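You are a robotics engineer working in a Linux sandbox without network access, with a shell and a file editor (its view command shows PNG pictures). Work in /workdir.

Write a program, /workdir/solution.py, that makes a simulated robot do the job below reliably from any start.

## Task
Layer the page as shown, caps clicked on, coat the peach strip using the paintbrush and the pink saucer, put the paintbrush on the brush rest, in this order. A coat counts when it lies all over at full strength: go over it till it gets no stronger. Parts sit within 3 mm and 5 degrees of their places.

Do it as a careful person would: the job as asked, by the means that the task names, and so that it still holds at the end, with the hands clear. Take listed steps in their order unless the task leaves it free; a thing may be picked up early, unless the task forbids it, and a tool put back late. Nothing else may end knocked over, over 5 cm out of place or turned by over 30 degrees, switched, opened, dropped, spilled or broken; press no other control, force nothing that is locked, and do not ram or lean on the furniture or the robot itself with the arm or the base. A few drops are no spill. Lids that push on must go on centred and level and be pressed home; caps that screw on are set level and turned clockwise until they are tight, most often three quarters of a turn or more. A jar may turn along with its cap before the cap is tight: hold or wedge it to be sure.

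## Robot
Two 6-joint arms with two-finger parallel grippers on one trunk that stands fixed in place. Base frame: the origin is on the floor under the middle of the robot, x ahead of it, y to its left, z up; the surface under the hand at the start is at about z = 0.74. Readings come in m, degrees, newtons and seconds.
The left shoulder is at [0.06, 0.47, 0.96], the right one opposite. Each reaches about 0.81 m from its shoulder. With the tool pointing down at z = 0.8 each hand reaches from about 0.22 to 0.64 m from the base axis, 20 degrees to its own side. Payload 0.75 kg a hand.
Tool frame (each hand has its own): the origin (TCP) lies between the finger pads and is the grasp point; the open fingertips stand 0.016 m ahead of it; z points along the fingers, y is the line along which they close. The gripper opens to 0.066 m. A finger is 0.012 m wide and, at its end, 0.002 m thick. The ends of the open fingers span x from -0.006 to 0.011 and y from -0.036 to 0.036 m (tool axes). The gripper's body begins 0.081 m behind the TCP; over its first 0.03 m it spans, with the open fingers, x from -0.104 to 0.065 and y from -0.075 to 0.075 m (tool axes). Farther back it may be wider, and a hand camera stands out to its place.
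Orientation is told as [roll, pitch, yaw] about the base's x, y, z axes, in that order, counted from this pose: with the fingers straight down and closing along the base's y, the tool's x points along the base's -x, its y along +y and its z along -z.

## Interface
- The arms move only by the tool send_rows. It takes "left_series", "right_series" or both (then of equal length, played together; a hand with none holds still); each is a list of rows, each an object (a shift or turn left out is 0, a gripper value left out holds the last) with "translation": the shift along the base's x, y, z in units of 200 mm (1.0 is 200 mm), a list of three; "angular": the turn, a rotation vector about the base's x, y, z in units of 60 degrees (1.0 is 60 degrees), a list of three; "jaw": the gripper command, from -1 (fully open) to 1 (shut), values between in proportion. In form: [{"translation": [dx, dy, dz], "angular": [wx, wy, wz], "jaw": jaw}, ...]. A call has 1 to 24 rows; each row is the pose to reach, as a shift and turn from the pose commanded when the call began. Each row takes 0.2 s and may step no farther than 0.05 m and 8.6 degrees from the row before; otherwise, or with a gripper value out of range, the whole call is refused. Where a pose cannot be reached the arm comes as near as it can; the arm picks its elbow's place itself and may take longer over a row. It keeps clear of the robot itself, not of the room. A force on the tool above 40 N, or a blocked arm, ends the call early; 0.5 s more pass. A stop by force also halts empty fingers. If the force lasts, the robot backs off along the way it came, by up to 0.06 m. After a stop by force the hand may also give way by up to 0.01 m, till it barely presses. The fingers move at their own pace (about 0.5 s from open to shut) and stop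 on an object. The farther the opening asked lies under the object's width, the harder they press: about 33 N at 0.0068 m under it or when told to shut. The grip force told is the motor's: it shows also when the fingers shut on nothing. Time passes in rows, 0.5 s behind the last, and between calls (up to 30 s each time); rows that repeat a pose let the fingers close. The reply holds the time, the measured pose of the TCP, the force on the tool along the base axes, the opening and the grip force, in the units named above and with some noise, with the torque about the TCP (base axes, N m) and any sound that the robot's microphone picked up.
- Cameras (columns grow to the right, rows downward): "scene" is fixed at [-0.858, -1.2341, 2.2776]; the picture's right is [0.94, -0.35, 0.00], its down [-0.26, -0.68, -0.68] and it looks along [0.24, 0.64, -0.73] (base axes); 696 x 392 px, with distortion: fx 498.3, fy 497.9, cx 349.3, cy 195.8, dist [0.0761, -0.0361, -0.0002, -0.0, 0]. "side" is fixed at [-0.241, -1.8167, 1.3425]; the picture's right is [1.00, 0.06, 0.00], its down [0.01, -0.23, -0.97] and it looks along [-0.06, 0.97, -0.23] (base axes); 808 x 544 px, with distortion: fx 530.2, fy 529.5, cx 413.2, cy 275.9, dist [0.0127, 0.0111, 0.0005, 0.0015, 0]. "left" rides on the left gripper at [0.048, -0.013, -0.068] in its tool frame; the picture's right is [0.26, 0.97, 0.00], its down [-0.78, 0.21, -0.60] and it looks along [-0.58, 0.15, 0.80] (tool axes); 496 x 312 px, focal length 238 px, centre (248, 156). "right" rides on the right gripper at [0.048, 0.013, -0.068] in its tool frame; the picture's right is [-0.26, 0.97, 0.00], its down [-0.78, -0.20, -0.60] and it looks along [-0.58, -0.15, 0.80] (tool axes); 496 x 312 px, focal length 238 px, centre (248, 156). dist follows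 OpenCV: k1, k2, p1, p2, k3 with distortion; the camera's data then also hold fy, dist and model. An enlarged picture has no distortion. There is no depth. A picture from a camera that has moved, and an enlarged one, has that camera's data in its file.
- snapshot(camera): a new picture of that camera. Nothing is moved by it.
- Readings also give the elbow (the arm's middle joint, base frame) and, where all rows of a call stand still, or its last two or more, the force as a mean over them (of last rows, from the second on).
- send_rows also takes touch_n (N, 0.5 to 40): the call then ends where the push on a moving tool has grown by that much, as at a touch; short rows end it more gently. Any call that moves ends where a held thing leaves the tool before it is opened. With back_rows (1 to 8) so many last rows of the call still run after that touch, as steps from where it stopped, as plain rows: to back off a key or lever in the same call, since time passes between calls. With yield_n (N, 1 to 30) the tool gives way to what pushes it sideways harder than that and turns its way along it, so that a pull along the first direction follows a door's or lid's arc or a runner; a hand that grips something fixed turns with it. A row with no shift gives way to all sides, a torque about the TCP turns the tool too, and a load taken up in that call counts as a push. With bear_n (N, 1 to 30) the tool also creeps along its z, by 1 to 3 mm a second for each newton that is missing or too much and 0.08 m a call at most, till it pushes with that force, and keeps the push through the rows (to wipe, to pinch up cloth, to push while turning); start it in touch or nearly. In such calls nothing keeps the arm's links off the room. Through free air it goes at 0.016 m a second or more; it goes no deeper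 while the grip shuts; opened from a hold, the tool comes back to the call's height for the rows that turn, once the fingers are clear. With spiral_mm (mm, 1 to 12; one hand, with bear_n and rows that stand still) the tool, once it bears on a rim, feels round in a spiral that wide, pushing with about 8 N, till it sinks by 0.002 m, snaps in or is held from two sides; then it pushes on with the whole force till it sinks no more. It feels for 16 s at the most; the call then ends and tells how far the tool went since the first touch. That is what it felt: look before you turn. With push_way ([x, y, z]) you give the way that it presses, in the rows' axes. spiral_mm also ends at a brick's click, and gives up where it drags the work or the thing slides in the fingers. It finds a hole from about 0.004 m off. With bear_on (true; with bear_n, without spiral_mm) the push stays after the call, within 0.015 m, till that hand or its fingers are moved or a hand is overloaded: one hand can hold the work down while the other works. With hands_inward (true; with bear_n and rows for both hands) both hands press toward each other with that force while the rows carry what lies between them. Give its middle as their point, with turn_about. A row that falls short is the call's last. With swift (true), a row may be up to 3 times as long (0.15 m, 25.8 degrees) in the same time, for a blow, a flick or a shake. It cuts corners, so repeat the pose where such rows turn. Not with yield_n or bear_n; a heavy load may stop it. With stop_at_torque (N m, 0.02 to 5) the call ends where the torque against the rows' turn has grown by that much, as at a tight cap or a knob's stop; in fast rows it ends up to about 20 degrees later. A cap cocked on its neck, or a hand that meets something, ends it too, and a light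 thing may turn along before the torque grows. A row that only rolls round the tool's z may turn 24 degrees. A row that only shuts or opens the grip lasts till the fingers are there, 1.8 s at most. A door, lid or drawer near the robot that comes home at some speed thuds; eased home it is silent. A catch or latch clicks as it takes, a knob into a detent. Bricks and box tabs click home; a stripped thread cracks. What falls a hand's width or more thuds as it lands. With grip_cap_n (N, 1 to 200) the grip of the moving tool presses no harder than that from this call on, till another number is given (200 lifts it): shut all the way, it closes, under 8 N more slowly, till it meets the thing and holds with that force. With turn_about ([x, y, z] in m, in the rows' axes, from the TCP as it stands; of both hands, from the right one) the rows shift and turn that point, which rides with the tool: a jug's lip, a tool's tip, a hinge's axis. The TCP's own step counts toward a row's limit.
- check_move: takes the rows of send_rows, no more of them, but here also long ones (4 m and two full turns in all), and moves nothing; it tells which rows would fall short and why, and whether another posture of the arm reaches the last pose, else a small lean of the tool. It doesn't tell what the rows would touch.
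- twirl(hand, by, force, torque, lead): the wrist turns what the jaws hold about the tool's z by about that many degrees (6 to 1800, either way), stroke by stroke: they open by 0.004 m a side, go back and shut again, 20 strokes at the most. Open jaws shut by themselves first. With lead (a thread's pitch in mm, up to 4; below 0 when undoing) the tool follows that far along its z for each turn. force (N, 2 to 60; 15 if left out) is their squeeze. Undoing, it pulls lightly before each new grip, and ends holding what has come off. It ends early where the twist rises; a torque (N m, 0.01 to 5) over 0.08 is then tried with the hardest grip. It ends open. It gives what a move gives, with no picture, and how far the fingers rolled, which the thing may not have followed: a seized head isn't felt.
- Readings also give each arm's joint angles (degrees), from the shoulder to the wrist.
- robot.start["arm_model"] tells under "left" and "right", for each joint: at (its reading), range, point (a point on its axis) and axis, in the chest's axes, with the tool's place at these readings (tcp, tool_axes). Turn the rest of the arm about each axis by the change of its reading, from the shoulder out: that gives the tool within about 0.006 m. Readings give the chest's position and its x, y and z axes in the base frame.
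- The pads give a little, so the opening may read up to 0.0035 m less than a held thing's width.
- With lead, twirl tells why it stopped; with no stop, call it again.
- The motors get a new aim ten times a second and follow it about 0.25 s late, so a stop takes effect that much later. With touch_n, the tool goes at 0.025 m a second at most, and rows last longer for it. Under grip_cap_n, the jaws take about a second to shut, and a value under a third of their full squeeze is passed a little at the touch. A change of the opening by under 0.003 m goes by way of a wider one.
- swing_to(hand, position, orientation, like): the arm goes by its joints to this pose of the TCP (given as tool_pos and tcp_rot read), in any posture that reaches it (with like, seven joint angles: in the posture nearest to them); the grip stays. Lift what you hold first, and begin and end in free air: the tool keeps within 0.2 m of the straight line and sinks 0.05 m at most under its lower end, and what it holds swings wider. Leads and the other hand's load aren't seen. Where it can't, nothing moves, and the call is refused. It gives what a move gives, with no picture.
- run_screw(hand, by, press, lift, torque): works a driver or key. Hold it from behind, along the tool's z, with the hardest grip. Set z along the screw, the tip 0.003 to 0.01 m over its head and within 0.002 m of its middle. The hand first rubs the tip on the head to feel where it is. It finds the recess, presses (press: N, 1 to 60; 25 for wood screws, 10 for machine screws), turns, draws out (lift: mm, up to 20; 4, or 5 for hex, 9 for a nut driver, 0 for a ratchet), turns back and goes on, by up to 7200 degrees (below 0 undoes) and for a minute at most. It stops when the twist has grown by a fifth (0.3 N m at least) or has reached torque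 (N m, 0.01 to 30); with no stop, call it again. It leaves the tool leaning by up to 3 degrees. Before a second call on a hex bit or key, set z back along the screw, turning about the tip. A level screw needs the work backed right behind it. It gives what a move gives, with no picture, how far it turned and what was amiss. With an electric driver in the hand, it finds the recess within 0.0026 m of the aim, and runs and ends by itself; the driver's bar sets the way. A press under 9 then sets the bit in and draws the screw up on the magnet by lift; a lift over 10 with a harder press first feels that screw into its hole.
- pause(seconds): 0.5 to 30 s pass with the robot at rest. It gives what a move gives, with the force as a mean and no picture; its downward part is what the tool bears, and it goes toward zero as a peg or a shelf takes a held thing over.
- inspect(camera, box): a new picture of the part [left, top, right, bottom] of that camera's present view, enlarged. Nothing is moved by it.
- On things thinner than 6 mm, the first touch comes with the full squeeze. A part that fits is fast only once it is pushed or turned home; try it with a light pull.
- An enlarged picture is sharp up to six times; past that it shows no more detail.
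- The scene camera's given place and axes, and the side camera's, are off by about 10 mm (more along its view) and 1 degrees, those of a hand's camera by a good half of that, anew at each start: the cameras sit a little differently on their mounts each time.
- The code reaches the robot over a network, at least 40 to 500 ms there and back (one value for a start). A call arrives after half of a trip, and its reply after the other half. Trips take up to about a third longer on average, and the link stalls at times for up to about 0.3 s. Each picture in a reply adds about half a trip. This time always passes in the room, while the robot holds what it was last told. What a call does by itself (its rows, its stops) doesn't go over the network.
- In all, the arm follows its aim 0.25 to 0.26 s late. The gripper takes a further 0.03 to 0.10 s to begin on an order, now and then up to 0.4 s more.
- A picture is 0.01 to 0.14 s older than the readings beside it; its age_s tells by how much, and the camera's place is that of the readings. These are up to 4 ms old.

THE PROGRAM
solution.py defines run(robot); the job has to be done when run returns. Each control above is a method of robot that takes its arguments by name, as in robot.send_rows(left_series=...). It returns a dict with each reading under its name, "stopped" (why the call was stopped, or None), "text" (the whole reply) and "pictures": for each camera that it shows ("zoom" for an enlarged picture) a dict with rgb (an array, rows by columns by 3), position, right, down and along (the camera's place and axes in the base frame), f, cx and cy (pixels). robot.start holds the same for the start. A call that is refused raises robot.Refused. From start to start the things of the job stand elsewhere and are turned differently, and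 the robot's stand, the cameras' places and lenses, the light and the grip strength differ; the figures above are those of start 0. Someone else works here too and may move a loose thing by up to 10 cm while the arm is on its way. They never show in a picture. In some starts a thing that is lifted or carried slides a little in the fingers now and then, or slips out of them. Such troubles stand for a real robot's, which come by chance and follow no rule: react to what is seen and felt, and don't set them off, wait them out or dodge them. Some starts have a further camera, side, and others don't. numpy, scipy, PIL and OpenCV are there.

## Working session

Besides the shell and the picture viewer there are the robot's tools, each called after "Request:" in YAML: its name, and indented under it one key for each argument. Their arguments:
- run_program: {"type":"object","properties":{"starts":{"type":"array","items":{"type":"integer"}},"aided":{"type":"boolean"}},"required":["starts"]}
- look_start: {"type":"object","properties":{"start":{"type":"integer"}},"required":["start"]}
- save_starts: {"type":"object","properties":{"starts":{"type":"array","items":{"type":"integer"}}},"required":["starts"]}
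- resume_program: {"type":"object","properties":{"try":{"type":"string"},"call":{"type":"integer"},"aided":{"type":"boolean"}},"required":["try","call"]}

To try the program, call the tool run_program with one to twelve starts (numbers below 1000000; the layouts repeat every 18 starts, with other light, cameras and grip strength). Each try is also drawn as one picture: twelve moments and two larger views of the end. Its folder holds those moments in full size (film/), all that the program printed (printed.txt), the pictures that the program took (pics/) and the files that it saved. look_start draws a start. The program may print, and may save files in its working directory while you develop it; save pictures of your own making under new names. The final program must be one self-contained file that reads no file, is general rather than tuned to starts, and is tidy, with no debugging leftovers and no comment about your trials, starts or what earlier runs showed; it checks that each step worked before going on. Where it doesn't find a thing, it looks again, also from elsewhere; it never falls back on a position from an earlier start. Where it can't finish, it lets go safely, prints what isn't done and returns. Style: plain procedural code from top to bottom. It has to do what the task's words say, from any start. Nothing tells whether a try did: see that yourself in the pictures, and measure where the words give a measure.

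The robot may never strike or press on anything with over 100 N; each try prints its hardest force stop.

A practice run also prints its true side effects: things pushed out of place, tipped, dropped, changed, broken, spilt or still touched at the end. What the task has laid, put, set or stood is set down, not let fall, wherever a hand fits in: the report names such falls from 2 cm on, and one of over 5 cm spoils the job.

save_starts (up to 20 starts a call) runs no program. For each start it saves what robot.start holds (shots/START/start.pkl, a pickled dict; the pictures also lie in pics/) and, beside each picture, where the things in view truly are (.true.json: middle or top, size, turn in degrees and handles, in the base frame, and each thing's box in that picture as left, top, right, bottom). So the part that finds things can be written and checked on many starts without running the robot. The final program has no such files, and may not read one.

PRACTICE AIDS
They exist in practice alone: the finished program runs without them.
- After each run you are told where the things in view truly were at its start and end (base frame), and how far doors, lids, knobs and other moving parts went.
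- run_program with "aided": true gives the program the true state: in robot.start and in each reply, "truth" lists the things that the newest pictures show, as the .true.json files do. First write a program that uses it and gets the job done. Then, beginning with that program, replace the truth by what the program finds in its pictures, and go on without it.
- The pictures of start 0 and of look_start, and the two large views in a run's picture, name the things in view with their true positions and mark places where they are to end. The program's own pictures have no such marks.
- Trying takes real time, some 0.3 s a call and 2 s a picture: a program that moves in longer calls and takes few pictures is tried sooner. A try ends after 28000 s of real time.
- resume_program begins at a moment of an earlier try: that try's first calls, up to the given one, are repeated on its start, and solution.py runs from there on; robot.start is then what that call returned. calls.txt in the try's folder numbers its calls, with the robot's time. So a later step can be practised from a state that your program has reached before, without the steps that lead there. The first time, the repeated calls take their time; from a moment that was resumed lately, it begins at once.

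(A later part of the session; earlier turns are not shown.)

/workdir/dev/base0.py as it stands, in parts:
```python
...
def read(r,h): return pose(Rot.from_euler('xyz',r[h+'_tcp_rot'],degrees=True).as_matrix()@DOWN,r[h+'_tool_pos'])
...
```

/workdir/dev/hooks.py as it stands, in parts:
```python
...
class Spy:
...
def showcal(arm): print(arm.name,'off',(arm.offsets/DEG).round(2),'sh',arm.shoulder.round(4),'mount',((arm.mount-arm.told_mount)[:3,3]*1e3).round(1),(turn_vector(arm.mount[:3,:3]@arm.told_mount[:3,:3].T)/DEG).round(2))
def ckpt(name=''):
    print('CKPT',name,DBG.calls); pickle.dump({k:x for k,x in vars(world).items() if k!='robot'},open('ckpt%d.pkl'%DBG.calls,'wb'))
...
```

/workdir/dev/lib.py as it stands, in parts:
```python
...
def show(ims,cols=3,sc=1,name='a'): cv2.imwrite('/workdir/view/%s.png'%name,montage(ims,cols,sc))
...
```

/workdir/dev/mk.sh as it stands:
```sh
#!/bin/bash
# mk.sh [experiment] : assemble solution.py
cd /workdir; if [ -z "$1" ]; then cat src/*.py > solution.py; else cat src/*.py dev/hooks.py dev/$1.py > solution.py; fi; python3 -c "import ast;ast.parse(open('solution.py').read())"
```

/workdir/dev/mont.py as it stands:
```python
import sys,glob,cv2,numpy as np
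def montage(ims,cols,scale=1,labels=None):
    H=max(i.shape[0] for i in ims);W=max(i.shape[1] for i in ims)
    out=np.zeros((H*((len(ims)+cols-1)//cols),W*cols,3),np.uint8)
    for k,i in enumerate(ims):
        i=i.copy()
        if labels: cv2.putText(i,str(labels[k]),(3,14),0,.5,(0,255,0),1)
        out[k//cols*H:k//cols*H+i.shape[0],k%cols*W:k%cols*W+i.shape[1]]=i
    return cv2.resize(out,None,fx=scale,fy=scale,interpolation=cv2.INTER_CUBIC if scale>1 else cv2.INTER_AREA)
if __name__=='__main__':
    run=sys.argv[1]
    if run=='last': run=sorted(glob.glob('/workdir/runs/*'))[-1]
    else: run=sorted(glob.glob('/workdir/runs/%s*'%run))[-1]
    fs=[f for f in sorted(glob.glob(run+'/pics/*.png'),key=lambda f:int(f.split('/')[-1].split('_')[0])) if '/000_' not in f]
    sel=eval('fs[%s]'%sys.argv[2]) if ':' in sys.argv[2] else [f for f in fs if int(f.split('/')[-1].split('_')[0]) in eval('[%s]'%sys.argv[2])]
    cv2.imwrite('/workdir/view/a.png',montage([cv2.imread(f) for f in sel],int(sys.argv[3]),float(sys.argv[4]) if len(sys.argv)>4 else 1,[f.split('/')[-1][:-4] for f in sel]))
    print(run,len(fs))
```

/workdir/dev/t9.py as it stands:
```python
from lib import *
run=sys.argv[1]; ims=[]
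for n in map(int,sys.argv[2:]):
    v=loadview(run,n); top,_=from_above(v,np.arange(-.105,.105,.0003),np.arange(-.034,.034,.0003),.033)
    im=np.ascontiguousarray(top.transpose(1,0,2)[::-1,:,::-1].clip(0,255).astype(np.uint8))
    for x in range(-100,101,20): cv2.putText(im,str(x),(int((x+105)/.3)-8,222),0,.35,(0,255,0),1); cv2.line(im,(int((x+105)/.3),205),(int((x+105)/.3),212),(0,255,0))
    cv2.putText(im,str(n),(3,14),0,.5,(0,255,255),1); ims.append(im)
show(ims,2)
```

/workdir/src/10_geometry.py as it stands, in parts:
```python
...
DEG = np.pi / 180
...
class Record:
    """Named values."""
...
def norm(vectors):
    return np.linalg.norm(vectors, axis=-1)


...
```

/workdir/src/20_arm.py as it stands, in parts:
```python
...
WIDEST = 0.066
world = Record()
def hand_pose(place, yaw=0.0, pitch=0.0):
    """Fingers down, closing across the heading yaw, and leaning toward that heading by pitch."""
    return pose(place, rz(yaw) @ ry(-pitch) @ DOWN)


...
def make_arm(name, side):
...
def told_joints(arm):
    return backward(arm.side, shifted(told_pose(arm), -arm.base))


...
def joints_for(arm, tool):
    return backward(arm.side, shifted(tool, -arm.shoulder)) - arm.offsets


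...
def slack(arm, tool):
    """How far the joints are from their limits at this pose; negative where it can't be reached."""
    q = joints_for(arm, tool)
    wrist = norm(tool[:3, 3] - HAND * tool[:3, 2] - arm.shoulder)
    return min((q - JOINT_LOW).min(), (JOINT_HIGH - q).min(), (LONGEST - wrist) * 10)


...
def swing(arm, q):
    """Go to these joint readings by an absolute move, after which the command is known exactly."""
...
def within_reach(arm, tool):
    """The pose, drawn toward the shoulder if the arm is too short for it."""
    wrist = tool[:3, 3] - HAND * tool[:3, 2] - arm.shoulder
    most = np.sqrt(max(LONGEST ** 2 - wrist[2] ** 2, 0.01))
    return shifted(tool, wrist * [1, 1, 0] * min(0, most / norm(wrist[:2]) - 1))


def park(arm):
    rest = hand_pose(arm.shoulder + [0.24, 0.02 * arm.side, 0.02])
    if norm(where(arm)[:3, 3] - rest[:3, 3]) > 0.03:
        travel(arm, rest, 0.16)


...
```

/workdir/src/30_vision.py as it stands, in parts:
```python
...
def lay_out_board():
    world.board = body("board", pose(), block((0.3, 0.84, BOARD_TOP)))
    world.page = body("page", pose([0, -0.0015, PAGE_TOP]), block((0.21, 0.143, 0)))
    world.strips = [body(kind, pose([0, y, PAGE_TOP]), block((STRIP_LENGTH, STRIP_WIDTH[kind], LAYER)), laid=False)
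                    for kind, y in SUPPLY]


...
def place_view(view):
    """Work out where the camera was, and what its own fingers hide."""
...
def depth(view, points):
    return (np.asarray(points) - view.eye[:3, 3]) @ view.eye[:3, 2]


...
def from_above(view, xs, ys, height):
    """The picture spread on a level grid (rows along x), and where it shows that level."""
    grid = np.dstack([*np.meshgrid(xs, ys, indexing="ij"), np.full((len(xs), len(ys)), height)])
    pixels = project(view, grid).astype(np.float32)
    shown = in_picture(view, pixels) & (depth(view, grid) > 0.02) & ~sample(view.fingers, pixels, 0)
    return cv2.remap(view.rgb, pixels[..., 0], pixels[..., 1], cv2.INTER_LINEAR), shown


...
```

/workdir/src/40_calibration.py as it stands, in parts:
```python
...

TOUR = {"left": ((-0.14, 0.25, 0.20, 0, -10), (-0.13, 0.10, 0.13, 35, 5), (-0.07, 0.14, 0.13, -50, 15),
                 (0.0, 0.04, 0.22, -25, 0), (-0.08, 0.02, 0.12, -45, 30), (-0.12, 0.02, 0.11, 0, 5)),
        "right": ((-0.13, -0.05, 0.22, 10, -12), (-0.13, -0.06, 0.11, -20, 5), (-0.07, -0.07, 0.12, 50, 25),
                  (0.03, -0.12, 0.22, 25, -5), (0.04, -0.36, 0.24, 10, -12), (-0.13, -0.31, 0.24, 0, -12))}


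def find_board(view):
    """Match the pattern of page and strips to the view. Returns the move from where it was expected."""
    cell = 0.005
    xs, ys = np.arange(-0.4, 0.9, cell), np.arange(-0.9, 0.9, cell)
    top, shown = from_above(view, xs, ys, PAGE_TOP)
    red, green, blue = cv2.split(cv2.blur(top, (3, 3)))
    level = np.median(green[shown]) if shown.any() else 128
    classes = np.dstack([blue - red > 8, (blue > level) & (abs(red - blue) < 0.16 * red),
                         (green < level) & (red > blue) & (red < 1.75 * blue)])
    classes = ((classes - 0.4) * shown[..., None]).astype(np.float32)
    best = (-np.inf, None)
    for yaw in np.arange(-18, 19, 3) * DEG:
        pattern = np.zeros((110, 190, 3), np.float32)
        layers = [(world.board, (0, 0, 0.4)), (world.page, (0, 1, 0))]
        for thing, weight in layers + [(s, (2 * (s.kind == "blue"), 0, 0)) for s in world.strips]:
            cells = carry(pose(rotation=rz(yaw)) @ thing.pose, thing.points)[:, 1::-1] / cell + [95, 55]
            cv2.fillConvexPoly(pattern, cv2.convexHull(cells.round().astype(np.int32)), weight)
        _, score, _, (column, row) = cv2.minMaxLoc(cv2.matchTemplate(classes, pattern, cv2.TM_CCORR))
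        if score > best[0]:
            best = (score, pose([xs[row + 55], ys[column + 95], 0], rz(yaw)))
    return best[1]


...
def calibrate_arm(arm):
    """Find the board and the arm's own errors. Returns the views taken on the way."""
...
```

Request:
resume_program:
  try: "034_start0"
  call: 241
  aided: true

```text
start 0: the program ran to its end; ended at 532 s after 57 calls; force stops 0; side effects: page brush is still touched; picture: runs/035_start0/film.png
truly, at the start (base frame, m): blue strip middle [0.44, 0.275, 0.763], turned -90.0 degrees; blue strip middle [0.44, -0.1, 0.763], turned -90.0 degrees; black strip middle [0.44, 0.355, 0.763], turned -90.0 degrees; black strip middle [0.44, 0.425, 0.763], turned -90.0 degrees; peach strip middle [0.44, 0.188, 0.763], turned -90.0 degrees; post cap middle [0.461, -0.264, 0.755], turned 53.0 degrees; post cap middle [0.576, -0.062, 0.755], turned -141.0 degrees; post cap middle [0.283, 0.088, 0.747], turned 86.0 degrees; post cap middle [0.49, -0.226, 0.755], turned -106.0 degrees; post cap middle [0.407, -0.405, 0.746], turned 103.0 degrees; paintbrush middle [0.514, -0.193, 0.769], turned 171.0 degrees; pink saucer middle [0.496, -0.38, 0.753], turned 12.0 degrees; brush rest top [0.415, -0.185, 0.765], turned 90.0 degrees; paintbrush bristles middle [0.41, -0.177, 0.773], turned to 0.1 degrees (shut -45.0, open 45.0); journal with brass posts middle [0.44, 0.05, 0.765], turned -90.0 degrees; brown work board middle [0.44, 0.05, 0.755], turned -90.0 degrees
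truly, at the end (base frame, m): blue strip middle [0.44, 0.09, 0.763], turned -90.0 degrees; blue strip middle [0.439, 0.01, 0.763], turned -90.0 degrees; black strip middle [0.441, 0.009, 0.767], turned -90.0 degrees; black strip middle [0.44, 0.09, 0.767], turned -90.0 degrees; peach strip middle [0.439, 0.049, 0.771], turned -90.0 degrees; post cap middle [0.461, -0.264, 0.755], turned 53.0 degrees; post cap middle [0.576, -0.062, 0.755], turned -141.0 degrees; post cap middle [0.569, -0.196, 0.755], turned -89.0 degrees; post cap middle [0.49, -0.226, 0.755], turned -106.0 degrees; post cap middle [0.407, -0.405, 0.746], turned 103.0 degrees; paintbrush middle [0.31, -0.119, 0.884], turned 46.0 degrees; pink saucer middle [0.496, -0.381, 0.753], turned 12.0 degrees; brush rest top [0.415, -0.185, 0.765], turned 90.0 degrees; paintbrush bristles middle [0.37, -0.057, 0.825], turned to 0.1 degrees (shut -45.0, open 45.0); journal with brass posts middle [0.44, 0.05, 0.765], turned -90.0 degrees; brown work board middle [0.44, 0.05, 0.755], turned -90.0 degrees
truly, parts that move: paintbrush bristles turns from -45 (shut) to 45 (open) degrees: 0.1 at the start, -29.7 to 0.1 on the way, 0.1 at the end
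  [243] sight left True [-1.2  1.9 -0.6] [ 0.3   0.28 -0.02] left [-1.4  1.7 -0.6] [ 0.25  0.27 -0.01]
   T a pivot [ 46. -13.  42.] bend -11.5 in tool: c [-3. -0. 16.] p [-72.  -0.  82.] ax [-0.33  0.87 -0.35] w 0.0085
   T b pivot [-14. -11.  36.] bend -29.2 in tool: c [-3.  0. 16.] p [-73.   0.  82.] ax [-0.33  0.87 -0.35] w 0.0085
   T c pivot [-74. -12.  40.] bend -15.0 in tool: c [-4. -0. 16.] p [-74.  -0.  82.] ax [-0.33  0.87 -0.35] w 0.0085
   T dip pivot [  45. -431.   32.] bend -29.5 in tool: c [-2.  1. 17.] p [-73.   1.  82.] ax [-0.33  0.87 -0.36] w 0.0085
   T a pivot [ 48. -10.  42.] bend -10.1 in tool: c [-3. -1. 16.] p [-74.   0.  82.] ax [-0.32  0.88 -0.35] w 0.0085
   T b pivot [-12. -11.  39.] bend -18.1 in tool: c [-3. -0. 16.] p [-74.   0.  82.] ax [-0.33  0.87 -0.35] w 0.0085
   T c pivot [-73. -12.  40.] bend -15.8 in tool: c [-3. -1. 16.] p [-74.  -1.  81.] ax [-0.32  0.87 -0.36] w 0.0085
   T dip pivot [  45. -434.   32.] bend -27.2 in tool: c [-2.  1. 16.] p [-73.   1.  82.] ax [-0.33  0.88 -0.35] w 0.0085
   T a pivot [ 48. -10.  42.] bend -8.7 in tool: c [-3. -0. 16.] p [-74.  -1.  82.] ax [-0.33  0.87 -0.36] w 0.0085
   T b pivot [-11. -13.  39.] bend -18.6 in tool: c [-3. -1. 16.] p [-74.  -0.  81.] ax [-0.32  0.88 -0.35] w 0.0085
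   T c pivot [-75. -10.  41.] bend -13.0 in tool: c [-3.  0. 15.] p [-74.  -0.  81.] ax [-0.33  0.87 -0.35] w 0.0085
CKPT  298
```

```bash
cd /workdir/dev; N=$(ls ../runs/035*/v*.pkl | sed 's/.*v0*\([0-9]*\).pkl/\1/' | tail -6 | tr '\n' ' '); echo $N; python3 t9.py 035 $N
```

```text
252 258 272 278 292 298
```

View /workdir/view/a.png

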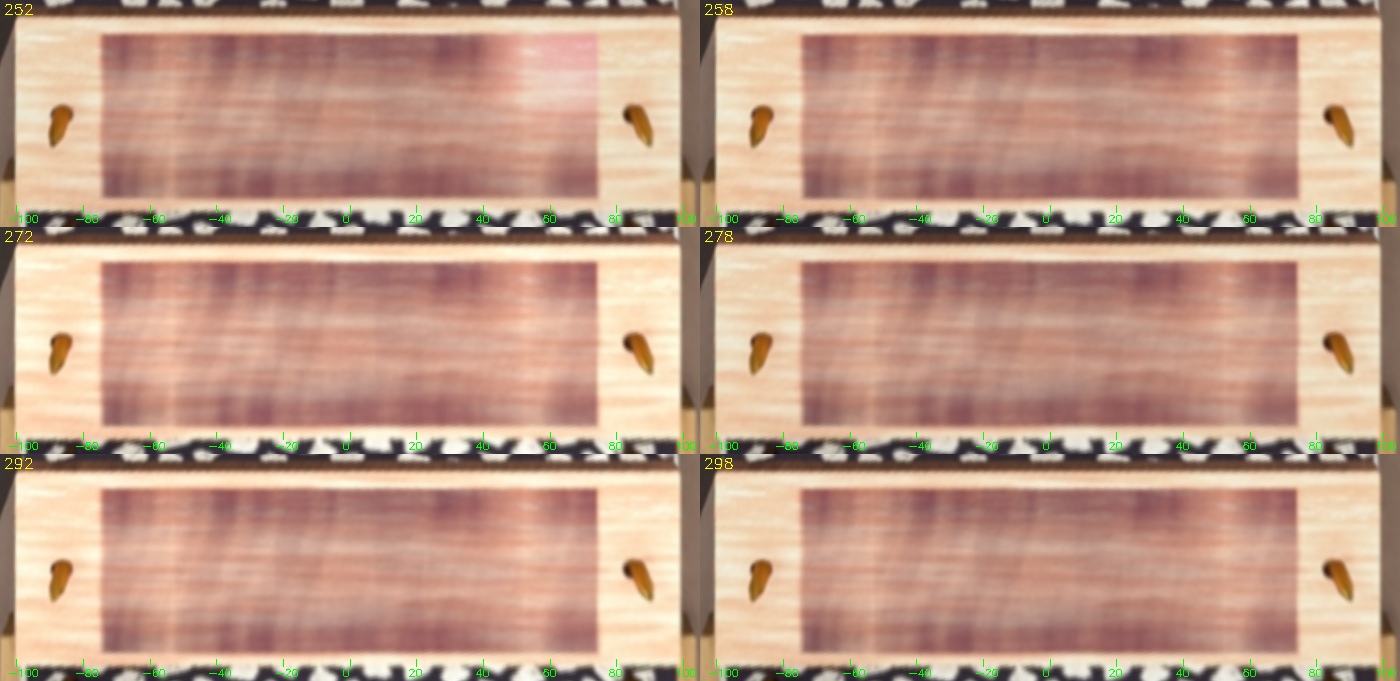

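```bash
cd /workdir/dev; cat > lay.py <<'E'
import json,glob,numpy as np
def layout(k):
    T={}
    for s in [d for d in glob.glob('/workdir/shots/*') if int(d.split('/')[-1])%18==k]:
        for f in glob.glob(s+'/pics/*.true.json'):
            d=json.load(open(f))
            for t in (d if isinstance(d,list) else d['things']):
                c=t.get('centre') or t.get('top')
                if not any(n==t['name'] and np.linalg.norm(np.array(p)-c)<.004 for n,p in T): T[(t['name'],tuple(c))]=t
    return list(T.values())
if __name__=='__main__':
  for k in range(18):
    L=layout(k); J=np.array([t['centre'] for t in L if 'journal' in t['name']][0]); J[2]=.74
    f=lambda t:'(%d,%d,%d)'%tuple(((np.array(t['centre'])-J)*1e3).round())
    g=lambda n:[t for t in L if t['name']==n]
    print(k,J[:2],'caps',' '.join(f(t)+('t%d'%t['tilt'] if t['tilt']>3 else '') for t in g('post cap')),'| brush',' '.join(f(t)+'y%d t%d'%(t['yaw'],t['tilt']) for t in g('paintbrush')),'| sau',' '.join(f(t)+'t%d'%t['tilt'] for t in g('pink saucer')),'| leaf',' '.join(f(t)+'y%d t%d %s'%(t['yaw'],t['tilt'],t['size']) for t in g('leaflet')), set(t['name'] for t in L)-{'post cap','paintbrush','pink saucer','leaflet','blue strip','black strip','peach strip','brush rest','paintbrush bristles','journal with brass posts','brown work board'} or '')
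E
python3 lay.py
```

```text
0 [0.44 0.05] caps (21,-314,15) (136,-112,15) (129,-246,15) (50,-276,15) (-33,-455,6) (-157,38,7)t89 | brush (74,-242,29)y171 t3 | sau (56,-430,13)t14 | leaf  
1 [0.49 0.  ] caps (96,-211,15) (-101,-484,6) (-6,-98,15) (-168,-239,6) (99,-256,15) (-157,-177,7)t87 | brush (-23,-235,30)y0 t1 | sau (85,-388,15)t0 | leaf  
2 [0.49 0.  ] caps (-143,3,15) (-127,-404,15) (16,-407,15) (149,-155,15) (-168,-111,6) (-48,-213,15) | brush (-89,-204,24)y-145 t9 | sau (126,-378,15)t0 | leaf  
3 [0.54 0.05] caps (-124,-190,15) (5,-207,15) (-180,-338,6) (81,-272,15) | brush (-23,-237,16)y-36 t1 | sau (125,-349,15)t0 | leaf  
4 [ 0.54 -0.05] caps (-138,-291,15) (68,-214,15) (-186,-20,6) (31,-203,15) (-97,-96,15) (-133,-329,15) | brush (-23,-235,30)y0 t1 | sau (142,-328,15)t0 | leaf  
5 [0.49 0.1 ] caps (-140,-251,15) (-31,-258,15) (-145,-377,15) (145,-216,15) (-14,-100,15) | brush (83,-245,16)y-141 t1 | sau (32,-435,12)t12 | leaf  
6 [0.49 0.  ] caps (-165,-12,6) (-139,-262,15) (-8,-477,6) (-129,-354,15) (-21,-222,15) (-114,-481,6) | brush (-41,-259,21)y94 t6 | sau (106,-290,15)t0 | leaf  
7 [0.44 0.  ] caps (-158,-367,6) (-170,-86,6) (-5,-280,15) (61,-371,15) (-182,-231,6) | brush (67,-237,28)y-178 t3 | sau (96,-257,15)t0 | leaf  
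8 [0.44 0.05] caps (-98,-210,15) (169,-159,6)t180 (10,-97,15) (171,-336,6)t180 (60,-485,6) (2,-477,6) | brush (69,-227,24)y2 t8 | sau (83,-364,15)t0 | leaf  
9 [0.44 0.1 ] caps (143,-192,15) (-138,-52,15) (-124,-466,6) (-182,-405,6) (-9,-281,15) (88,-242,15) | brush (40,-197,28)y-91 t9 | sau (103,-358,15)t0 | leaf  
10 [0.49 0.1 ] caps (115,-296,15) (-183,-386,6) (-64,-268,15) (-127,-83,15) (67,-99,15) (-168,-282,6)t180 | brush (-23,-235,30)y0 t1 | sau (-49,-510,6)t0 | leaf  
11 [0.49 0.05] caps (-133,-473,6) (-78,-267,15) (-143,-102,15) (65,-100,15) (18,-471,6) (-72,-99,15) | brush (-23,-235,30)y0 t1 | sau (-24,-367,15)t0 | leaf  
12 [0.49 0.  ] caps (-36,-234,15) (-69,-501,6) (-86,-207,15) (54,-367,15) (140,-235,15) (-11,-390,15) | brush (-113,-250,21)y50 t14 | sau (135,-353,15)t0 | leaf  
13 [0.54 0.15] caps (-176,-141,6) (-115,-412,15) (-178,-35,6) (-109,-256,15) (21,-275,15) | brush (-58,-210,28)y-38 t8 | sau (33,-352,15)t0 | leaf  
14 [0.44 0.15] caps (-184,-345,6) (-50,-411,15) (-131,-412,15) (-126,-206,15) (-141,-353,15) (144,-135,15) | brush (-23,-235,30)y0 t1 | sau (68,-389,15)t0 | leaf  
15 [ 0.44 -0.05] caps (-181,-335,6) (141,-134,15) (-128,-177,15) (-106,-479,6) (-143,-230,15) (144,-103,15) | brush (37,-204,27)y-88 t8 | sau (94,-376,15)t0 | leaf  
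16 [0.49 0.05] caps (-147,-415,15) (135,-244,15) (98,-352,15) (-145,-374,15) (66,-358,15) (0,-328,15) | brush (84,-242,21)y125 t9 | sau (10,-441,12)t10 | leaf  
17 [ 0.44 -0.05] caps (-175,-193,6) (-170,-109,6) (-117,-474,6) (115,-436,6) (-77,-480,6) | brush (-126,-266,16)y102 t1 | sau (68,-362,15)t0 | leaf  
```

```bash
cd /workdir/dev; cat > t10.py <<'E'
from lib import *
lay_out_board()
def fake(arm,T):
    v=Record(arm=arm,rgb=np.zeros((312,496,3),np.float32),f=238.,centre=np.array([247.5,155.5]),q=joints_for(arm,T),width=WIDEST); return place_view(v)
def arms(J):
    A={}
    for n,s in (('left',-1),('right',1)):
        a=make_arm(n,s); a.shoulder=a.base-[J[0],J[1],.74]; A[n]=a
    return A
if __name__=='__main__':
  TOUR2={"left": ((-0.14, 0.25, 0.20, 0, -10), (-0.13, 0.10, 0.13, 35, 5), (-0.07, 0.14, 0.13, -50, 15),
                 (0.0, 0.04, 0.22, -25, 0), (-0.08, 0.02, 0.12, -45, 30), (-0.14, 0.02, 0.2, -15, -15)),
        "right": ((-0.13, -0.05, 0.22, 10, -12), (-0.13, -0.06, 0.11, -20, 5), (-0.07, -0.07, 0.12, 50, 25),
                  (0.08, -0.12, 0.2, 25, -10), (0.02,-0.26,0.2,80,-20),(0.08, -0.38, 0.22, 0, -20), (-0.13, -0.42, 0.22, 0, -20),(-0.13, -0.24, 0.22, 0, -20))}
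  xs,ys=np.arange(-.26,.26,.004),np.arange(-.62,.45,.004); ims=[]
  for J in ((.44,.05),(.54,.15),(.54,-.05),(.44,-.05)):
    A=arms(J); cnt=np.zeros((len(xs),len(ys)))
    for n,a in A.items():
        for x,y,z,yaw,p in TOUR2[n]:
            T=within_reach(a,hand_pose([x,y,z],yaw*DEG,p*DEG))
            if slack(a,T)<-1e-6: print(J,n,x,y,slack(a,T))
            v=fake(a,T); _,sh=from_above(v,xs,ys,.012); g=np.dstack([*np.meshgrid(xs,ys,indexing='ij'),np.full(sh.shape,.012)])
            cnt+=sh&(depth(v,g)<.4)
    im=cv2.applyColorMap((cnt.clip(0,4)*60).astype(np.uint8),cv2.COLORMAP_JET); cv2.rectangle(im,(50,27),(260,102),(255,255,255)); ims.append(cv2.resize(im[::-1,::-1],None,fx=2,fy=2,interpolation=0))
  show(ims,2)
E
python3 t10.py
```

```text
(no output)
```

View /workdir/view/a.png

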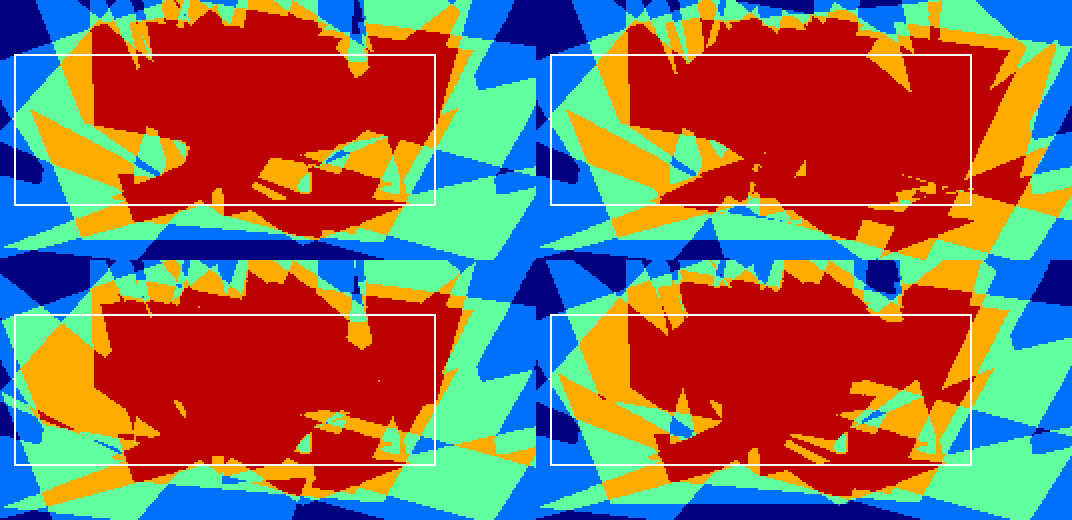

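```bash
cd /workdir; python3 - <<'E'
s=open('src/40_calibration.py').read()
a=s.index('TOUR = '); b=s.index('def find_board')
s=s[:a]+'''TOUR = {"left": ((-0.14, 0.25, 0.20, 0, -10), (-0.13, 0.10, 0.13, 35, 5), (-0.07, 0.14, 0.13, -50, 15),
                 (0.0, 0.04, 0.22, -25, 0), (-0.08, 0.02, 0.12, -45, 30), (-0.14, 0.02, 0.2, -15, -15)),
        "right": ((-0.13, -0.05, 0.22, 10, -12), (-0.13, -0.06, 0.11, -20, 5), (-0.07, -0.07, 0.12, 50, 25),
                  (0.08, -0.12, 0.2, 25, -10), (0.02, -0.26, 0.2, 80, -20), (0.08, -0.38, 0.22, 0, -20),
                  (-0.13, -0.42, 0.22, 0, -20), (-0.13, -0.24, 0.22, 0, -20))}


'''+s[b:]
open('src/40_calibration.py','w').write(s)
E
cat > dev/x17.py <<'E'
def run(robot):
    import io,contextlib
    world.robot=Spy(robot); world.reply=robot.start; lay_out_board()
    world.left,world.right=L,R=make_arm('left',-1),make_arm('right',1)
    with contextlib.redirect_stdout(open('log.txt','w')):
        for arm in (L,R): swing(arm,told_joints(arm))
        park(L); v=calibrate_arm(R); showcal(R); park(R); v+=calibrate_arm(L); showcal(L); park(L); world.tour=[x.n for x in v]
    ckpt(len(R.sightings)*100+len(L.sightings))
E
dev/mk.sh x17
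```

```text
(no output)
```

Request:
run_program:
  starts: [18,19,20,21,22,23,24,25,26]
  aided: true

```text
start 18: the program ran to its end; ended at 71 s after 47 calls; force stops 0; side effects: none; picture: runs/036_start18/film.png
truly, at the start (base frame, m): blue strip middle [0.44, 0.275, 0.763], turned -90.0 degrees; blue strip middle [0.44, -0.1, 0.763], turned -90.0 degrees; black strip middle [0.44, 0.355, 0.763], turned -90.0 degrees; black strip middle [0.44, 0.425, 0.763], turned -90.0 degrees; peach strip middle [0.44, 0.188, 0.763], turned -90.0 degrees; post cap middle [0.461, -0.264, 0.755], turned 53.0 degrees; post cap middle [0.576, -0.062, 0.755], turned -141.0 degrees; post cap middle [0.569, -0.196, 0.755], turned -89.0 degrees; post cap middle [0.283, 0.088, 0.747], turned 87.0 degrees; post cap middle [0.49, -0.226, 0.755], turned -106.0 degrees; post cap middle [0.407, -0.405, 0.746], turned 103.0 degrees; paintbrush middle [0.514, -0.192, 0.769], turned 171.0 degrees; pink saucer middle [0.496, -0.38, 0.753], turned 12.0 degrees; brush rest top [0.415, -0.185, 0.765], turned 90.0 degrees; paintbrush bristles middle [0.41, -0.177, 0.773], turned to 0.1 degrees (shut -45.0, open 45.0); journal with brass posts middle [0.44, 0.05, 0.765], turned -90.0 degrees
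truly, at the end (base frame, m): blue strip middle [0.44, 0.275, 0.763], turned -90.0 degrees; blue strip middle [0.44, -0.1, 0.763], turned -90.0 degrees; black strip middle [0.44, 0.355, 0.763], turned -90.0 degrees; black strip middle [0.44, 0.425, 0.763], turned -90.0 degrees; peach strip middle [0.44, 0.188, 0.763], turned -90.0 degrees; post cap middle [0.461, -0.264, 0.755], turned 53.0 degrees; post cap middle [0.576, -0.062, 0.755], turned -141.0 degrees; post cap middle [0.569, -0.196, 0.755], turned -89.0 degrees; post cap middle [0.283, 0.088, 0.747], turned 87.0 degrees; post cap middle [0.49, -0.226, 0.755], turned -106.0 degrees; post cap middle [0.407, -0.405, 0.746], turned 103.0 degrees; paintbrush middle [0.514, -0.192, 0.769], turned 171.0 degrees; pink saucer middle [0.496, -0.38, 0.753], turned 12.0 degrees; brush rest top [0.415, -0.185, 0.765], turned 90.0 degrees; paintbrush bristles middle [0.41, -0.177, 0.773], turned to 0.1 degrees (shut -45.0, open 45.0)
truly, parts that move: paintbrush bristles turns from -45 (shut) to 45 (open) degrees: 0.1 at the start, 0.1 to 0.1 on the way, 0.1 at the end
CKPT 807 47

start 19: the program ran to its end; ended at 75 s after 47 calls; force stops 0; side effects: none; picture: runs/036_start19/film.png
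truly, at the start (base frame, m): blue strip middle [0.49, 0.225, 0.763], turned -90.0 degrees; blue strip middle [0.49, -0.15, 0.763], turned -90.0 degrees; black strip middle [0.49, 0.305, 0.763], turned -90.0 degrees; black strip middle [0.49, 0.375, 0.763], turned -90.0 degrees; peach strip middle [0.49, 0.138, 0.763], turned -90.0 degrees; post cap middle [0.586, -0.211, 0.755], turned -135.0 degrees; post cap middle [0.389, -0.484, 0.746], turned 69.0 degrees; post cap middle [0.484, -0.098, 0.755], turned 112.0 degrees; post cap middle [0.322, -0.239, 0.746], turned -135.0 degrees; post cap middle [0.589, -0.256, 0.755], turned -31.0 degrees; post cap middle [0.333, -0.177, 0.747], turned -97.0 degrees; paintbrush middle [0.467, -0.235, 0.77], turned 0.0 degrees; pink saucer middle [0.575, -0.388, 0.755], turned -132.0 degrees; brush rest top [0.465, -0.235, 0.765], turned 90.0 degrees; journal with brass posts middle [0.49, 0.0, 0.765], turned -90.0 degrees; brown work board middle [0.49, 0.0, 0.755], turned -90.0 degrees
truly, at the end (base frame, m): blue strip middle [0.49, 0.225, 0.763], turned -90.0 degrees; blue strip middle [0.49, -0.15, 0.763], turned -90.0 degrees; black strip middle [0.49, 0.305, 0.763], turned -90.0 degrees; black strip middle [0.49, 0.375, 0.763], turned -90.0 degrees; peach strip middle [0.49, 0.138, 0.763], turned -90.0 degrees; post cap middle [0.389, -0.484, 0.746], turned 69.0 degrees; post cap middle [0.484, -0.098, 0.755], turned 112.0 degrees; post cap middle [0.333, -0.177, 0.747], turned -97.0 degrees; paintbrush middle [0.467, -0.235, 0.77], turned 0.0 degrees; pink saucer middle [0.575, -0.388, 0.755], turned -132.0 degrees; brush rest top [0.465, -0.235, 0.765], turned 90.0 degrees; paintbrush bristles middle [0.572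, -0.235, 0.771], turned to 0.1 degrees (shut -45.0, open 45.0)
truly, parts that move: paintbrush bristles turns from -45 (shut) to 45 (open) degrees: 0.1 at the start, 0.1 to 0.1 on the way, 0.1 at the end
CKPT 807 47

start 20: the program ran to its end; ended at 71 s after 47 calls; force stops 0; side effects: none; picture: runs/036_start20/film.png
truly, at the start (base frame, m): blue strip middle [0.49, 0.225, 0.763], turned -90.0 degrees; blue strip middle [0.49, -0.15, 0.763], turned -90.0 degrees; black strip middle [0.49, 0.305, 0.763], turned -90.0 degrees; black strip middle [0.49, 0.375, 0.763], turned -90.0 degrees; peach strip middle [0.49, 0.138, 0.763], turned -90.0 degrees; post cap middle [0.347, 0.003, 0.755], turned 123.0 degrees; post cap middle [0.363, -0.404, 0.755], turned -13.0 degrees; post cap middle [0.506, -0.407, 0.755], turned -1.0 degrees; post cap middle [0.639, -0.155, 0.755], turned -166.0 degrees; post cap middle [0.322, -0.111, 0.746], turned 43.0 degrees; post cap middle [0.442, -0.213, 0.755], turned -42.0 degrees; paintbrush middle [0.401, -0.204, 0.764], turned -145.0 degrees; pink saucer middle [0.616, -0.378, 0.755], turned 93.0 degrees; brush rest top [0.465, -0.235, 0.765], turned 90.0 degrees; paintbrush bristles middle [0.316, -0.264, 0.749], turned to 0.1 degrees (shut -45.0, open 45.0); journal with brass posts middle [0.49, 0.0, 0.765], turned -90.0 degrees
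truly, at the end (base frame, m): blue strip middle [0.49, 0.225, 0.763], turned -90.0 degrees; blue strip middle [0.49, -0.15, 0.763], turned -90.0 degrees; black strip middle [0.49, 0.305, 0.763], turned -90.0 degrees; black strip middle [0.49, 0.375, 0.763], turned -90.0 degrees; peach strip middle [0.49, 0.138, 0.763], turned -90.0 degrees; post cap middle [0.347, 0.003, 0.755], turned 123.0 degrees; post cap middle [0.363, -0.404, 0.755], turned -13.0 degrees; post cap middle [0.506, -0.407, 0.755], turned -1.0 degrees; post cap middle [0.639, -0.155, 0.755], turned -166.0 degrees; post cap middle [0.322, -0.111, 0.746], turned 43.0 degrees; post cap middle [0.442, -0.213, 0.755], turned -42.0 degrees; paintbrush middle [0.401, -0.204, 0.764], turned -145.0 degrees; pink saucer middle [0.616, -0.378, 0.755], turned 93.0 degrees; brush rest top [0.465, -0.235, 0.765], turned 90.0 degrees; paintbrush bristles middle [0.316, -0.264, 0.749], turned to 0.1 degrees (shut -45.0, open 45.0)
truly, parts that move: paintbrush bristles turns from -45 (shut) to 45 (open) degrees: 0.1 at the start, 0.1 to 0.1 on the way, 0.1 at the end
CKPT 807 47

start 21: the program ran to its end; ended at 80 s after 47 calls; force stops 0; side effects: none; picture: runs/036_start21/film.png
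truly, at the start (base frame, m): blue strip middle [0.54, 0.275, 0.763], turned -90.0 degrees; blue strip middle [0.54, -0.1, 0.763], turned -90.0 degrees; black strip middle [0.54, 0.355, 0.763], turned -90.0 degrees; black strip middle [0.54, 0.425, 0.763], turned -90.0 degrees; peach strip middle [0.54, 0.188, 0.763], turned -90.0 degrees; post cap middle [0.545, -0.157, 0.755], turned 103.0 degrees; post cap middle [0.36, -0.288, 0.746], turned 61.0 degrees; post cap middle [0.416, -0.14, 0.755], turned 175.0 degrees; post cap middle [0.621, -0.222, 0.755], turned -116.0 degrees; paintbrush middle [0.517, -0.187, 0.756], turned -36.0 degrees; pink saucer middle [0.665, -0.299, 0.755], turned 25.0 degrees; brush rest top [0.515, -0.185, 0.765], turned 90.0 degrees; journal with brass posts middle [0.54, 0.05, 0.765], turned -90.0 degrees; brown work board middle [0.54, 0.05, 0.755], turned -90.0 degrees
truly, at the end (base frame, m): blue strip middle [0.54, 0.275, 0.763], turned -90.0 degrees; blue strip middle [0.54, -0.1, 0.763], turned -90.0 degrees; black strip middle [0.54, 0.355, 0.763], turned -90.0 degrees; black strip middle [0.54, 0.425, 0.763], turned -90.0 degrees; peach strip middle [0.54, 0.188, 0.763], turned -90.0 degrees; post cap middle [0.555, -0.377, 0.747], turned 3.0 degrees; post cap middle [0.529, -0.465, 0.746], turned -116.0 degrees; post cap middle [0.36, -0.288, 0.746], turned 61.0 degrees; paintbrush middle [0.517, -0.187, 0.756], turned -36.0 degrees; pink saucer middle [0.665, -0.299, 0.755], turned 25.0 degrees; brush rest top [0.515, -0.185, 0.765], turned 90.0 degrees
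truly, parts that move: paintbrush bristles turns from -45 (shut) to 45 (open) degrees: 0.1 at the start, 0.1 to 0.1 on the way, 0.1 at the end
CKPT 807 47

start 22: the program ran to its end; ended at 80 s after 47 calls; force stops 0; side effects: none; picture: runs/036_start22/film.png
truly, at the start (base frame, m): blue strip middle [0.54, 0.175, 0.763], turned -90.0 degrees; blue strip middle [0.54, -0.2, 0.763], turned -90.0 degrees; black strip middle [0.54, 0.255, 0.763], turned -90.0 degrees; black strip middle [0.54, 0.325, 0.763], turned -90.0 degrees; peach strip middle [0.54, 0.088, 0.763], turned -90.0 degrees; post cap middle [0.402, -0.341, 0.755], turned 114.0 degrees; post cap middle [0.608, -0.264, 0.755], turned -167.0 degrees; post cap middle [0.354, -0.07, 0.746], turned -26.0 degrees; post cap middle [0.571, -0.253, 0.755], turned 94.0 degrees; post cap middle [0.443, -0.146, 0.755], turned -25.0 degrees; post cap middle [0.407, -0.379, 0.755], turned -78.0 degrees; paintbrush middle [0.517, -0.285, 0.77], turned 0.0 degrees; pink saucer middle [0.682, -0.378, 0.755], turned -63.0 degrees; brush rest top [0.515, -0.285, 0.765], turned 90.0 degrees; journal with brass posts middle [0.54, -0.05, 0.765], turned -90.0 degrees; brown work board middle [0.54, -0.05, 0.755], turned -90.0 degrees
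truly, at the end (base frame, m): blue strip middle [0.54, 0.175, 0.763], turned -90.0 degrees; blue strip middle [0.54, -0.2, 0.763], turned -90.0 degrees; black strip middle [0.54, 0.255, 0.763], turned -90.0 degrees; black strip middle [0.54, 0.325, 0.763], turned -90.0 degrees; peach strip middle [0.54, 0.088, 0.763], turned -90.0 degrees; post cap middle [0.402, -0.341, 0.755], turned 114.0 degrees; post cap middle [0.354, -0.07, 0.746], turned -26.0 degrees; post cap middle [0.407, -0.379, 0.755], turned -78.0 degrees; paintbrush middle [0.517, -0.285, 0.77], turned 0.0 degrees; pink saucer middle [0.682, -0.378, 0.755], turned -63.0 degrees; brush rest top [0.515, -0.285, 0.765], turned 90.0 degrees; paintbrush bristles middle [0.622, -0.285, 0.771], turned to 0.1 degrees (shut -45.0, open 45.0)
truly, parts that move: paintbrush bristles turns from -45 (shut) to 45 (open) degrees: 0.1 at the start, 0.1 to 0.1 on the way, 0.1 at the end
CKPT 807 47

start 23: the program ran to its end; ended at 76 s after 47 calls; force stops 0; side effects: none; picture: runs/036_start23/film.png
truly, at the start (base frame, m): blue strip middle [0.49, 0.325, 0.763], turned -90.0 degrees; blue strip middle [0.49, -0.05, 0.763], turned -90.0 degrees; black strip middle [0.49, 0.405, 0.763], turned -90.0 degrees; black strip middle [0.49, 0.475, 0.763], turned -90.0 degrees; peach strip middle [0.49, 0.238, 0.763], turned -90.0 degrees; post cap middle [0.35, -0.151, 0.755], turned -38.0 degrees; post cap middle [0.459, -0.158, 0.755], turned 164.0 degrees; post cap middle [0.345, -0.277, 0.755], turned -168.0 degrees; post cap middle [0.482, -0.416, 0.746], turned -142.0 degrees; post cap middle [0.635, -0.116, 0.755], turned 89.0 degrees; post cap middle [0.476, 0.0, 0.755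], turned -128.0 degrees; paintbrush middle [0.573, -0.145, 0.756], turned -141.0 degrees; pink saucer middle [0.522, -0.335, 0.752], turned 40.0 degrees; brush rest top [0.465, -0.135, 0.765], turned 90.0 degrees; journal with brass posts middle [0.49, 0.1, 0.765], turned -90.0 degrees; brown work board middle [0.49, 0.1, 0.755], turned -90.0 degrees
truly, at the end (base frame, m): blue strip middle [0.49, 0.325, 0.763], turned -90.0 degrees; blue strip middle [0.49, -0.05, 0.763], turned -90.0 degrees; black strip middle [0.49, 0.405, 0.763], turned -90.0 degrees; black strip middle [0.49, 0.475, 0.763], turned -90.0 degrees; peach strip middle [0.49, 0.238, 0.763], turned -90.0 degrees; post cap middle [0.35, -0.151, 0.755], turned -38.0 degrees; post cap middle [0.459, -0.158, 0.755], turned 164.0 degrees; post cap middle [0.345, -0.277, 0.755], turned -168.0 degrees; post cap middle [0.482, -0.416, 0.746], turned -142.0 degrees; post cap middle [0.635, -0.116, 0.755], turned 89.0 degrees; post cap middle [0.476, 0.0, 0.755], turned -128.0 degrees; paintbrush middle [0.573, -0.145, 0.756], turned -141.0 degrees; pink saucer middle [0.522, -0.335, 0.752], turned 40.0 degrees; brush rest top [0.465, -0.135, 0.765], turned 90.0 degrees; paintbrush bristles middle [0.491, -0.211, 0.754], turned to 0.1 degrees (shut -45.0, open 45.0)
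truly, parts that move: paintbrush bristles turns from -45 (shut) to 45 (open) degrees: 0.1 at the start, 0.1 to 0.1 on the way, 0.1 at the end
CKPT 807 47

start 24: the program ran to its end; ended at 72 s after 47 calls; force stops 0; side effects: none; picture: runs/036_start24/film.png
truly, at the start (base frame, m): blue strip middle [0.49, 0.225, 0.763], turned -90.0 degrees; blue strip middle [0.49, -0.15, 0.763], turned -90.0 degrees; black strip middle [0.49, 0.305, 0.763], turned -90.0 degrees; black strip middle [0.49, 0.375, 0.763], turned -90.0 degrees; peach strip middle [0.49, 0.138, 0.763], turned -90.0 degrees; post cap middle [0.325, -0.012, 0.746], turned 132.0 degrees; post cap middle [0.351, -0.262, 0.755], turned 68.0 degrees; post cap middle [0.482, -0.477, 0.746], turned -177.0 degrees; post cap middle [0.361, -0.354, 0.755], turned 15.0 degrees; post cap middle [0.469, -0.222, 0.755], turned 47.0 degrees; post cap middle [0.376, -0.481, 0.746], turned -81.0 degrees; paintbrush middle [0.449, -0.259, 0.761], turned 94.0 degrees; pink saucer middle [0.596, -0.29, 0.755], turned 135.0 degrees; brush rest top [0.465, -0.235, 0.765], turned 90.0 degrees; paintbrush bristles middle [0.442, -0.155, 0.771], turned to 0.1 degrees (shut -45.0, open 45.0); journal with brass posts middle [0.49, 0.0, 0.765], turned -90.0 degrees
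truly, at the end (base frame, m): blue strip middle [0.49, 0.225, 0.763], turned -90.0 degrees; blue strip middle [0.49, -0.15, 0.763], turned -90.0 degrees; black strip middle [0.49, 0.305, 0.763], turned -90.0 degrees; black strip middle [0.49, 0.375, 0.763], turned -90.0 degrees; peach strip middle [0.49, 0.138, 0.763], turned -90.0 degrees; post cap middle [0.325, -0.012, 0.746], turned 132.0 degrees; post cap middle [0.351, -0.262, 0.755], turned 68.0 degrees; post cap middle [0.482, -0.477, 0.746], turned -177.0 degrees; post cap middle [0.361, -0.354, 0.755], turned 15.0 degrees; post cap middle [0.376, -0.481, 0.746], turned -81.0 degrees; paintbrush middle [0.449, -0.259, 0.761], turned 94.0 degrees; pink saucer middle [0.596, -0.29, 0.755], turned 135.0 degrees; brush rest top [0.465, -0.235, 0.765], turned 90.0 degrees
truly, parts that move: paintbrush bristles turns from -45 (shut) to 45 (open) degrees: 0.1 at the start, 0.1 to 0.1 on the way, 0.1 at the end
CKPT 807 47

start 25: the program ran to its end; ended at 74 s after 47 calls; force stops 0; side effects: none; picture: runs/036_start25/film.png
truly, at the start (base frame, m): blue strip middle [0.44, 0.225, 0.763], turned -90.0 degrees; blue strip middle [0.44, -0.15, 0.763], turned -90.0 degrees; black strip middle [0.44, 0.305, 0.763], turned -90.0 degrees; black strip middle [0.44, 0.375, 0.763], turned -90.0 degrees; peach strip middle [0.44, 0.138, 0.763], turned -90.0 degrees; post cap middle [0.282, -0.367, 0.746], turned -81.0 degrees; post cap middle [0.27, -0.086, 0.746], turned 153.0 degrees; post cap middle [0.435, -0.28, 0.755], turned 103.0 degrees; post cap middle [0.501, -0.371, 0.755], turned -179.0 degrees; post cap middle [0.258, -0.231, 0.746], turned 174.0 degrees; paintbrush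 middle [0.507, -0.238, 0.768], turned -178.0 degrees; pink saucer middle [0.536, -0.257, 0.755], turned -26.0 degrees; brush rest top [0.415, -0.235, 0.765], turned 90.0 degrees; journal with brass posts middle [0.44, 0.0, 0.765], turned -90.0 degrees; brown work board middle [0.44, 0.0, 0.755], turned -90.0 degrees; paintbrush bristles middle [0.403, -0.242, 0.774], turned to 0.1 degrees (shut -45.0, open 45.0)
truly, at the end (base frame, m): blue strip middle [0.44, 0.225, 0.763], turned -90.0 degrees; blue strip middle [0.44, -0.15, 0.763], turned -90.0 degrees; black strip middle [0.44, 0.305, 0.763], turned -90.0 degrees; black strip middle [0.44, 0.375, 0.763], turned -90.0 degrees; peach strip middle [0.44, 0.138, 0.763], turned -90.0 degrees; post cap middle [0.598, -0.164, 0.747], turned -90.0 degrees; post cap middle [0.282, -0.367, 0.746], turned -81.0 degrees; post cap middle [0.27, -0.086, 0.746], turned 153.0 degrees; post cap middle [0.435, -0.28, 0.755], turned 103.0 degrees; post cap middle [0.501, -0.371, 0.755], turned -179.0 degrees; post cap middle [0.258, -0.231, 0.746], turned 174.0 degrees; paintbrush middle [0.507, -0.238, 0.768], turned -178.0 degrees; pink saucer middle [0.536, -0.257, 0.755], turned -26.0 degrees; brush rest top [0.415, -0.235, 0.765], turned 90.0 degrees; paintbrush bristles middle [0.403, -0.242, 0.774], turned to 0.1 degrees (shut -45.0, open 45.0)
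truly, parts that move: paintbrush bristles turns from -45 (shut) to 45 (open) degrees: 0.1 at the start, 0.1 to 0.1 on the way, 0.1 at the end
CKPT 807 47

start 26: the program ran to its end; ended at 69 s after 47 calls; force stops 0; side effects: none; picture: runs/036_start26/film.png
truly, at the start (base frame, m): blue strip middle [0.44, 0.275, 0.763], turned -90.0 degrees; blue strip middle [0.44, -0.1, 0.763], turned -90.0 degrees; black strip middle [0.44, 0.355, 0.763], turned -90.0 degrees; black strip middle [0.44, 0.425, 0.763], turned -90.0 degrees; peach strip middle [0.44, 0.188, 0.763], turned -90.0 degrees; post cap middle [0.342, -0.16, 0.755], turned -129.0 degrees; post cap middle [0.609, -0.109, 0.746], turned -122.0 degrees; post cap middle [0.45, -0.047, 0.755], turned -80.0 degrees; post cap middle [0.611, -0.286, 0.746], turned -39.0 degrees; paintbrush middle [0.509, -0.177, 0.764], turned 2.0 degrees; pink saucer middle [0.523, -0.314, 0.755], turned 86.0 degrees; brush rest top [0.415, -0.185, 0.765], turned 90.0 degrees; journal with brass posts middle [0.44, 0.05, 0.765], turned -90.0 degrees; brown work board middle [0.44, 0.05, 0.755], turned -90.0 degrees
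truly, at the end (base frame, m): blue strip middle [0.44, 0.275, 0.763], turned -90.0 degrees; blue strip middle [0.44, -0.1, 0.763], turned -90.0 degrees; black strip middle [0.44, 0.355, 0.763], turned -90.0 degrees; black strip middle [0.44, 0.425, 0.763], turned -90.0 degrees; peach strip middle [0.44, 0.188, 0.763], turned -90.0 degrees; post cap middle [0.609, -0.109, 0.746], turned -122.0 degrees; post cap middle [0.45, -0.047, 0.755], turned -80.0 degrees; post cap middle [0.5, -0.435, 0.746], turned -55.0 degrees; post cap middle [0.442, -0.427, 0.746], turned 128.0 degrees; paintbrush middle [0.509, -0.177, 0.764], turned 2.0 degrees; pink saucer middle [0.523, -0.314, 0.755], turned 86.0 degrees; brush rest top [0.415, -0.185, 0.765], turned 90.0 degrees
truly, parts that move: paintbrush bristles turns from -45 (shut) to 45 (open) degrees: 0.1 at the start, 0.1 to 0.1 on the way, 0.1 at the end
CKPT 807 47
```

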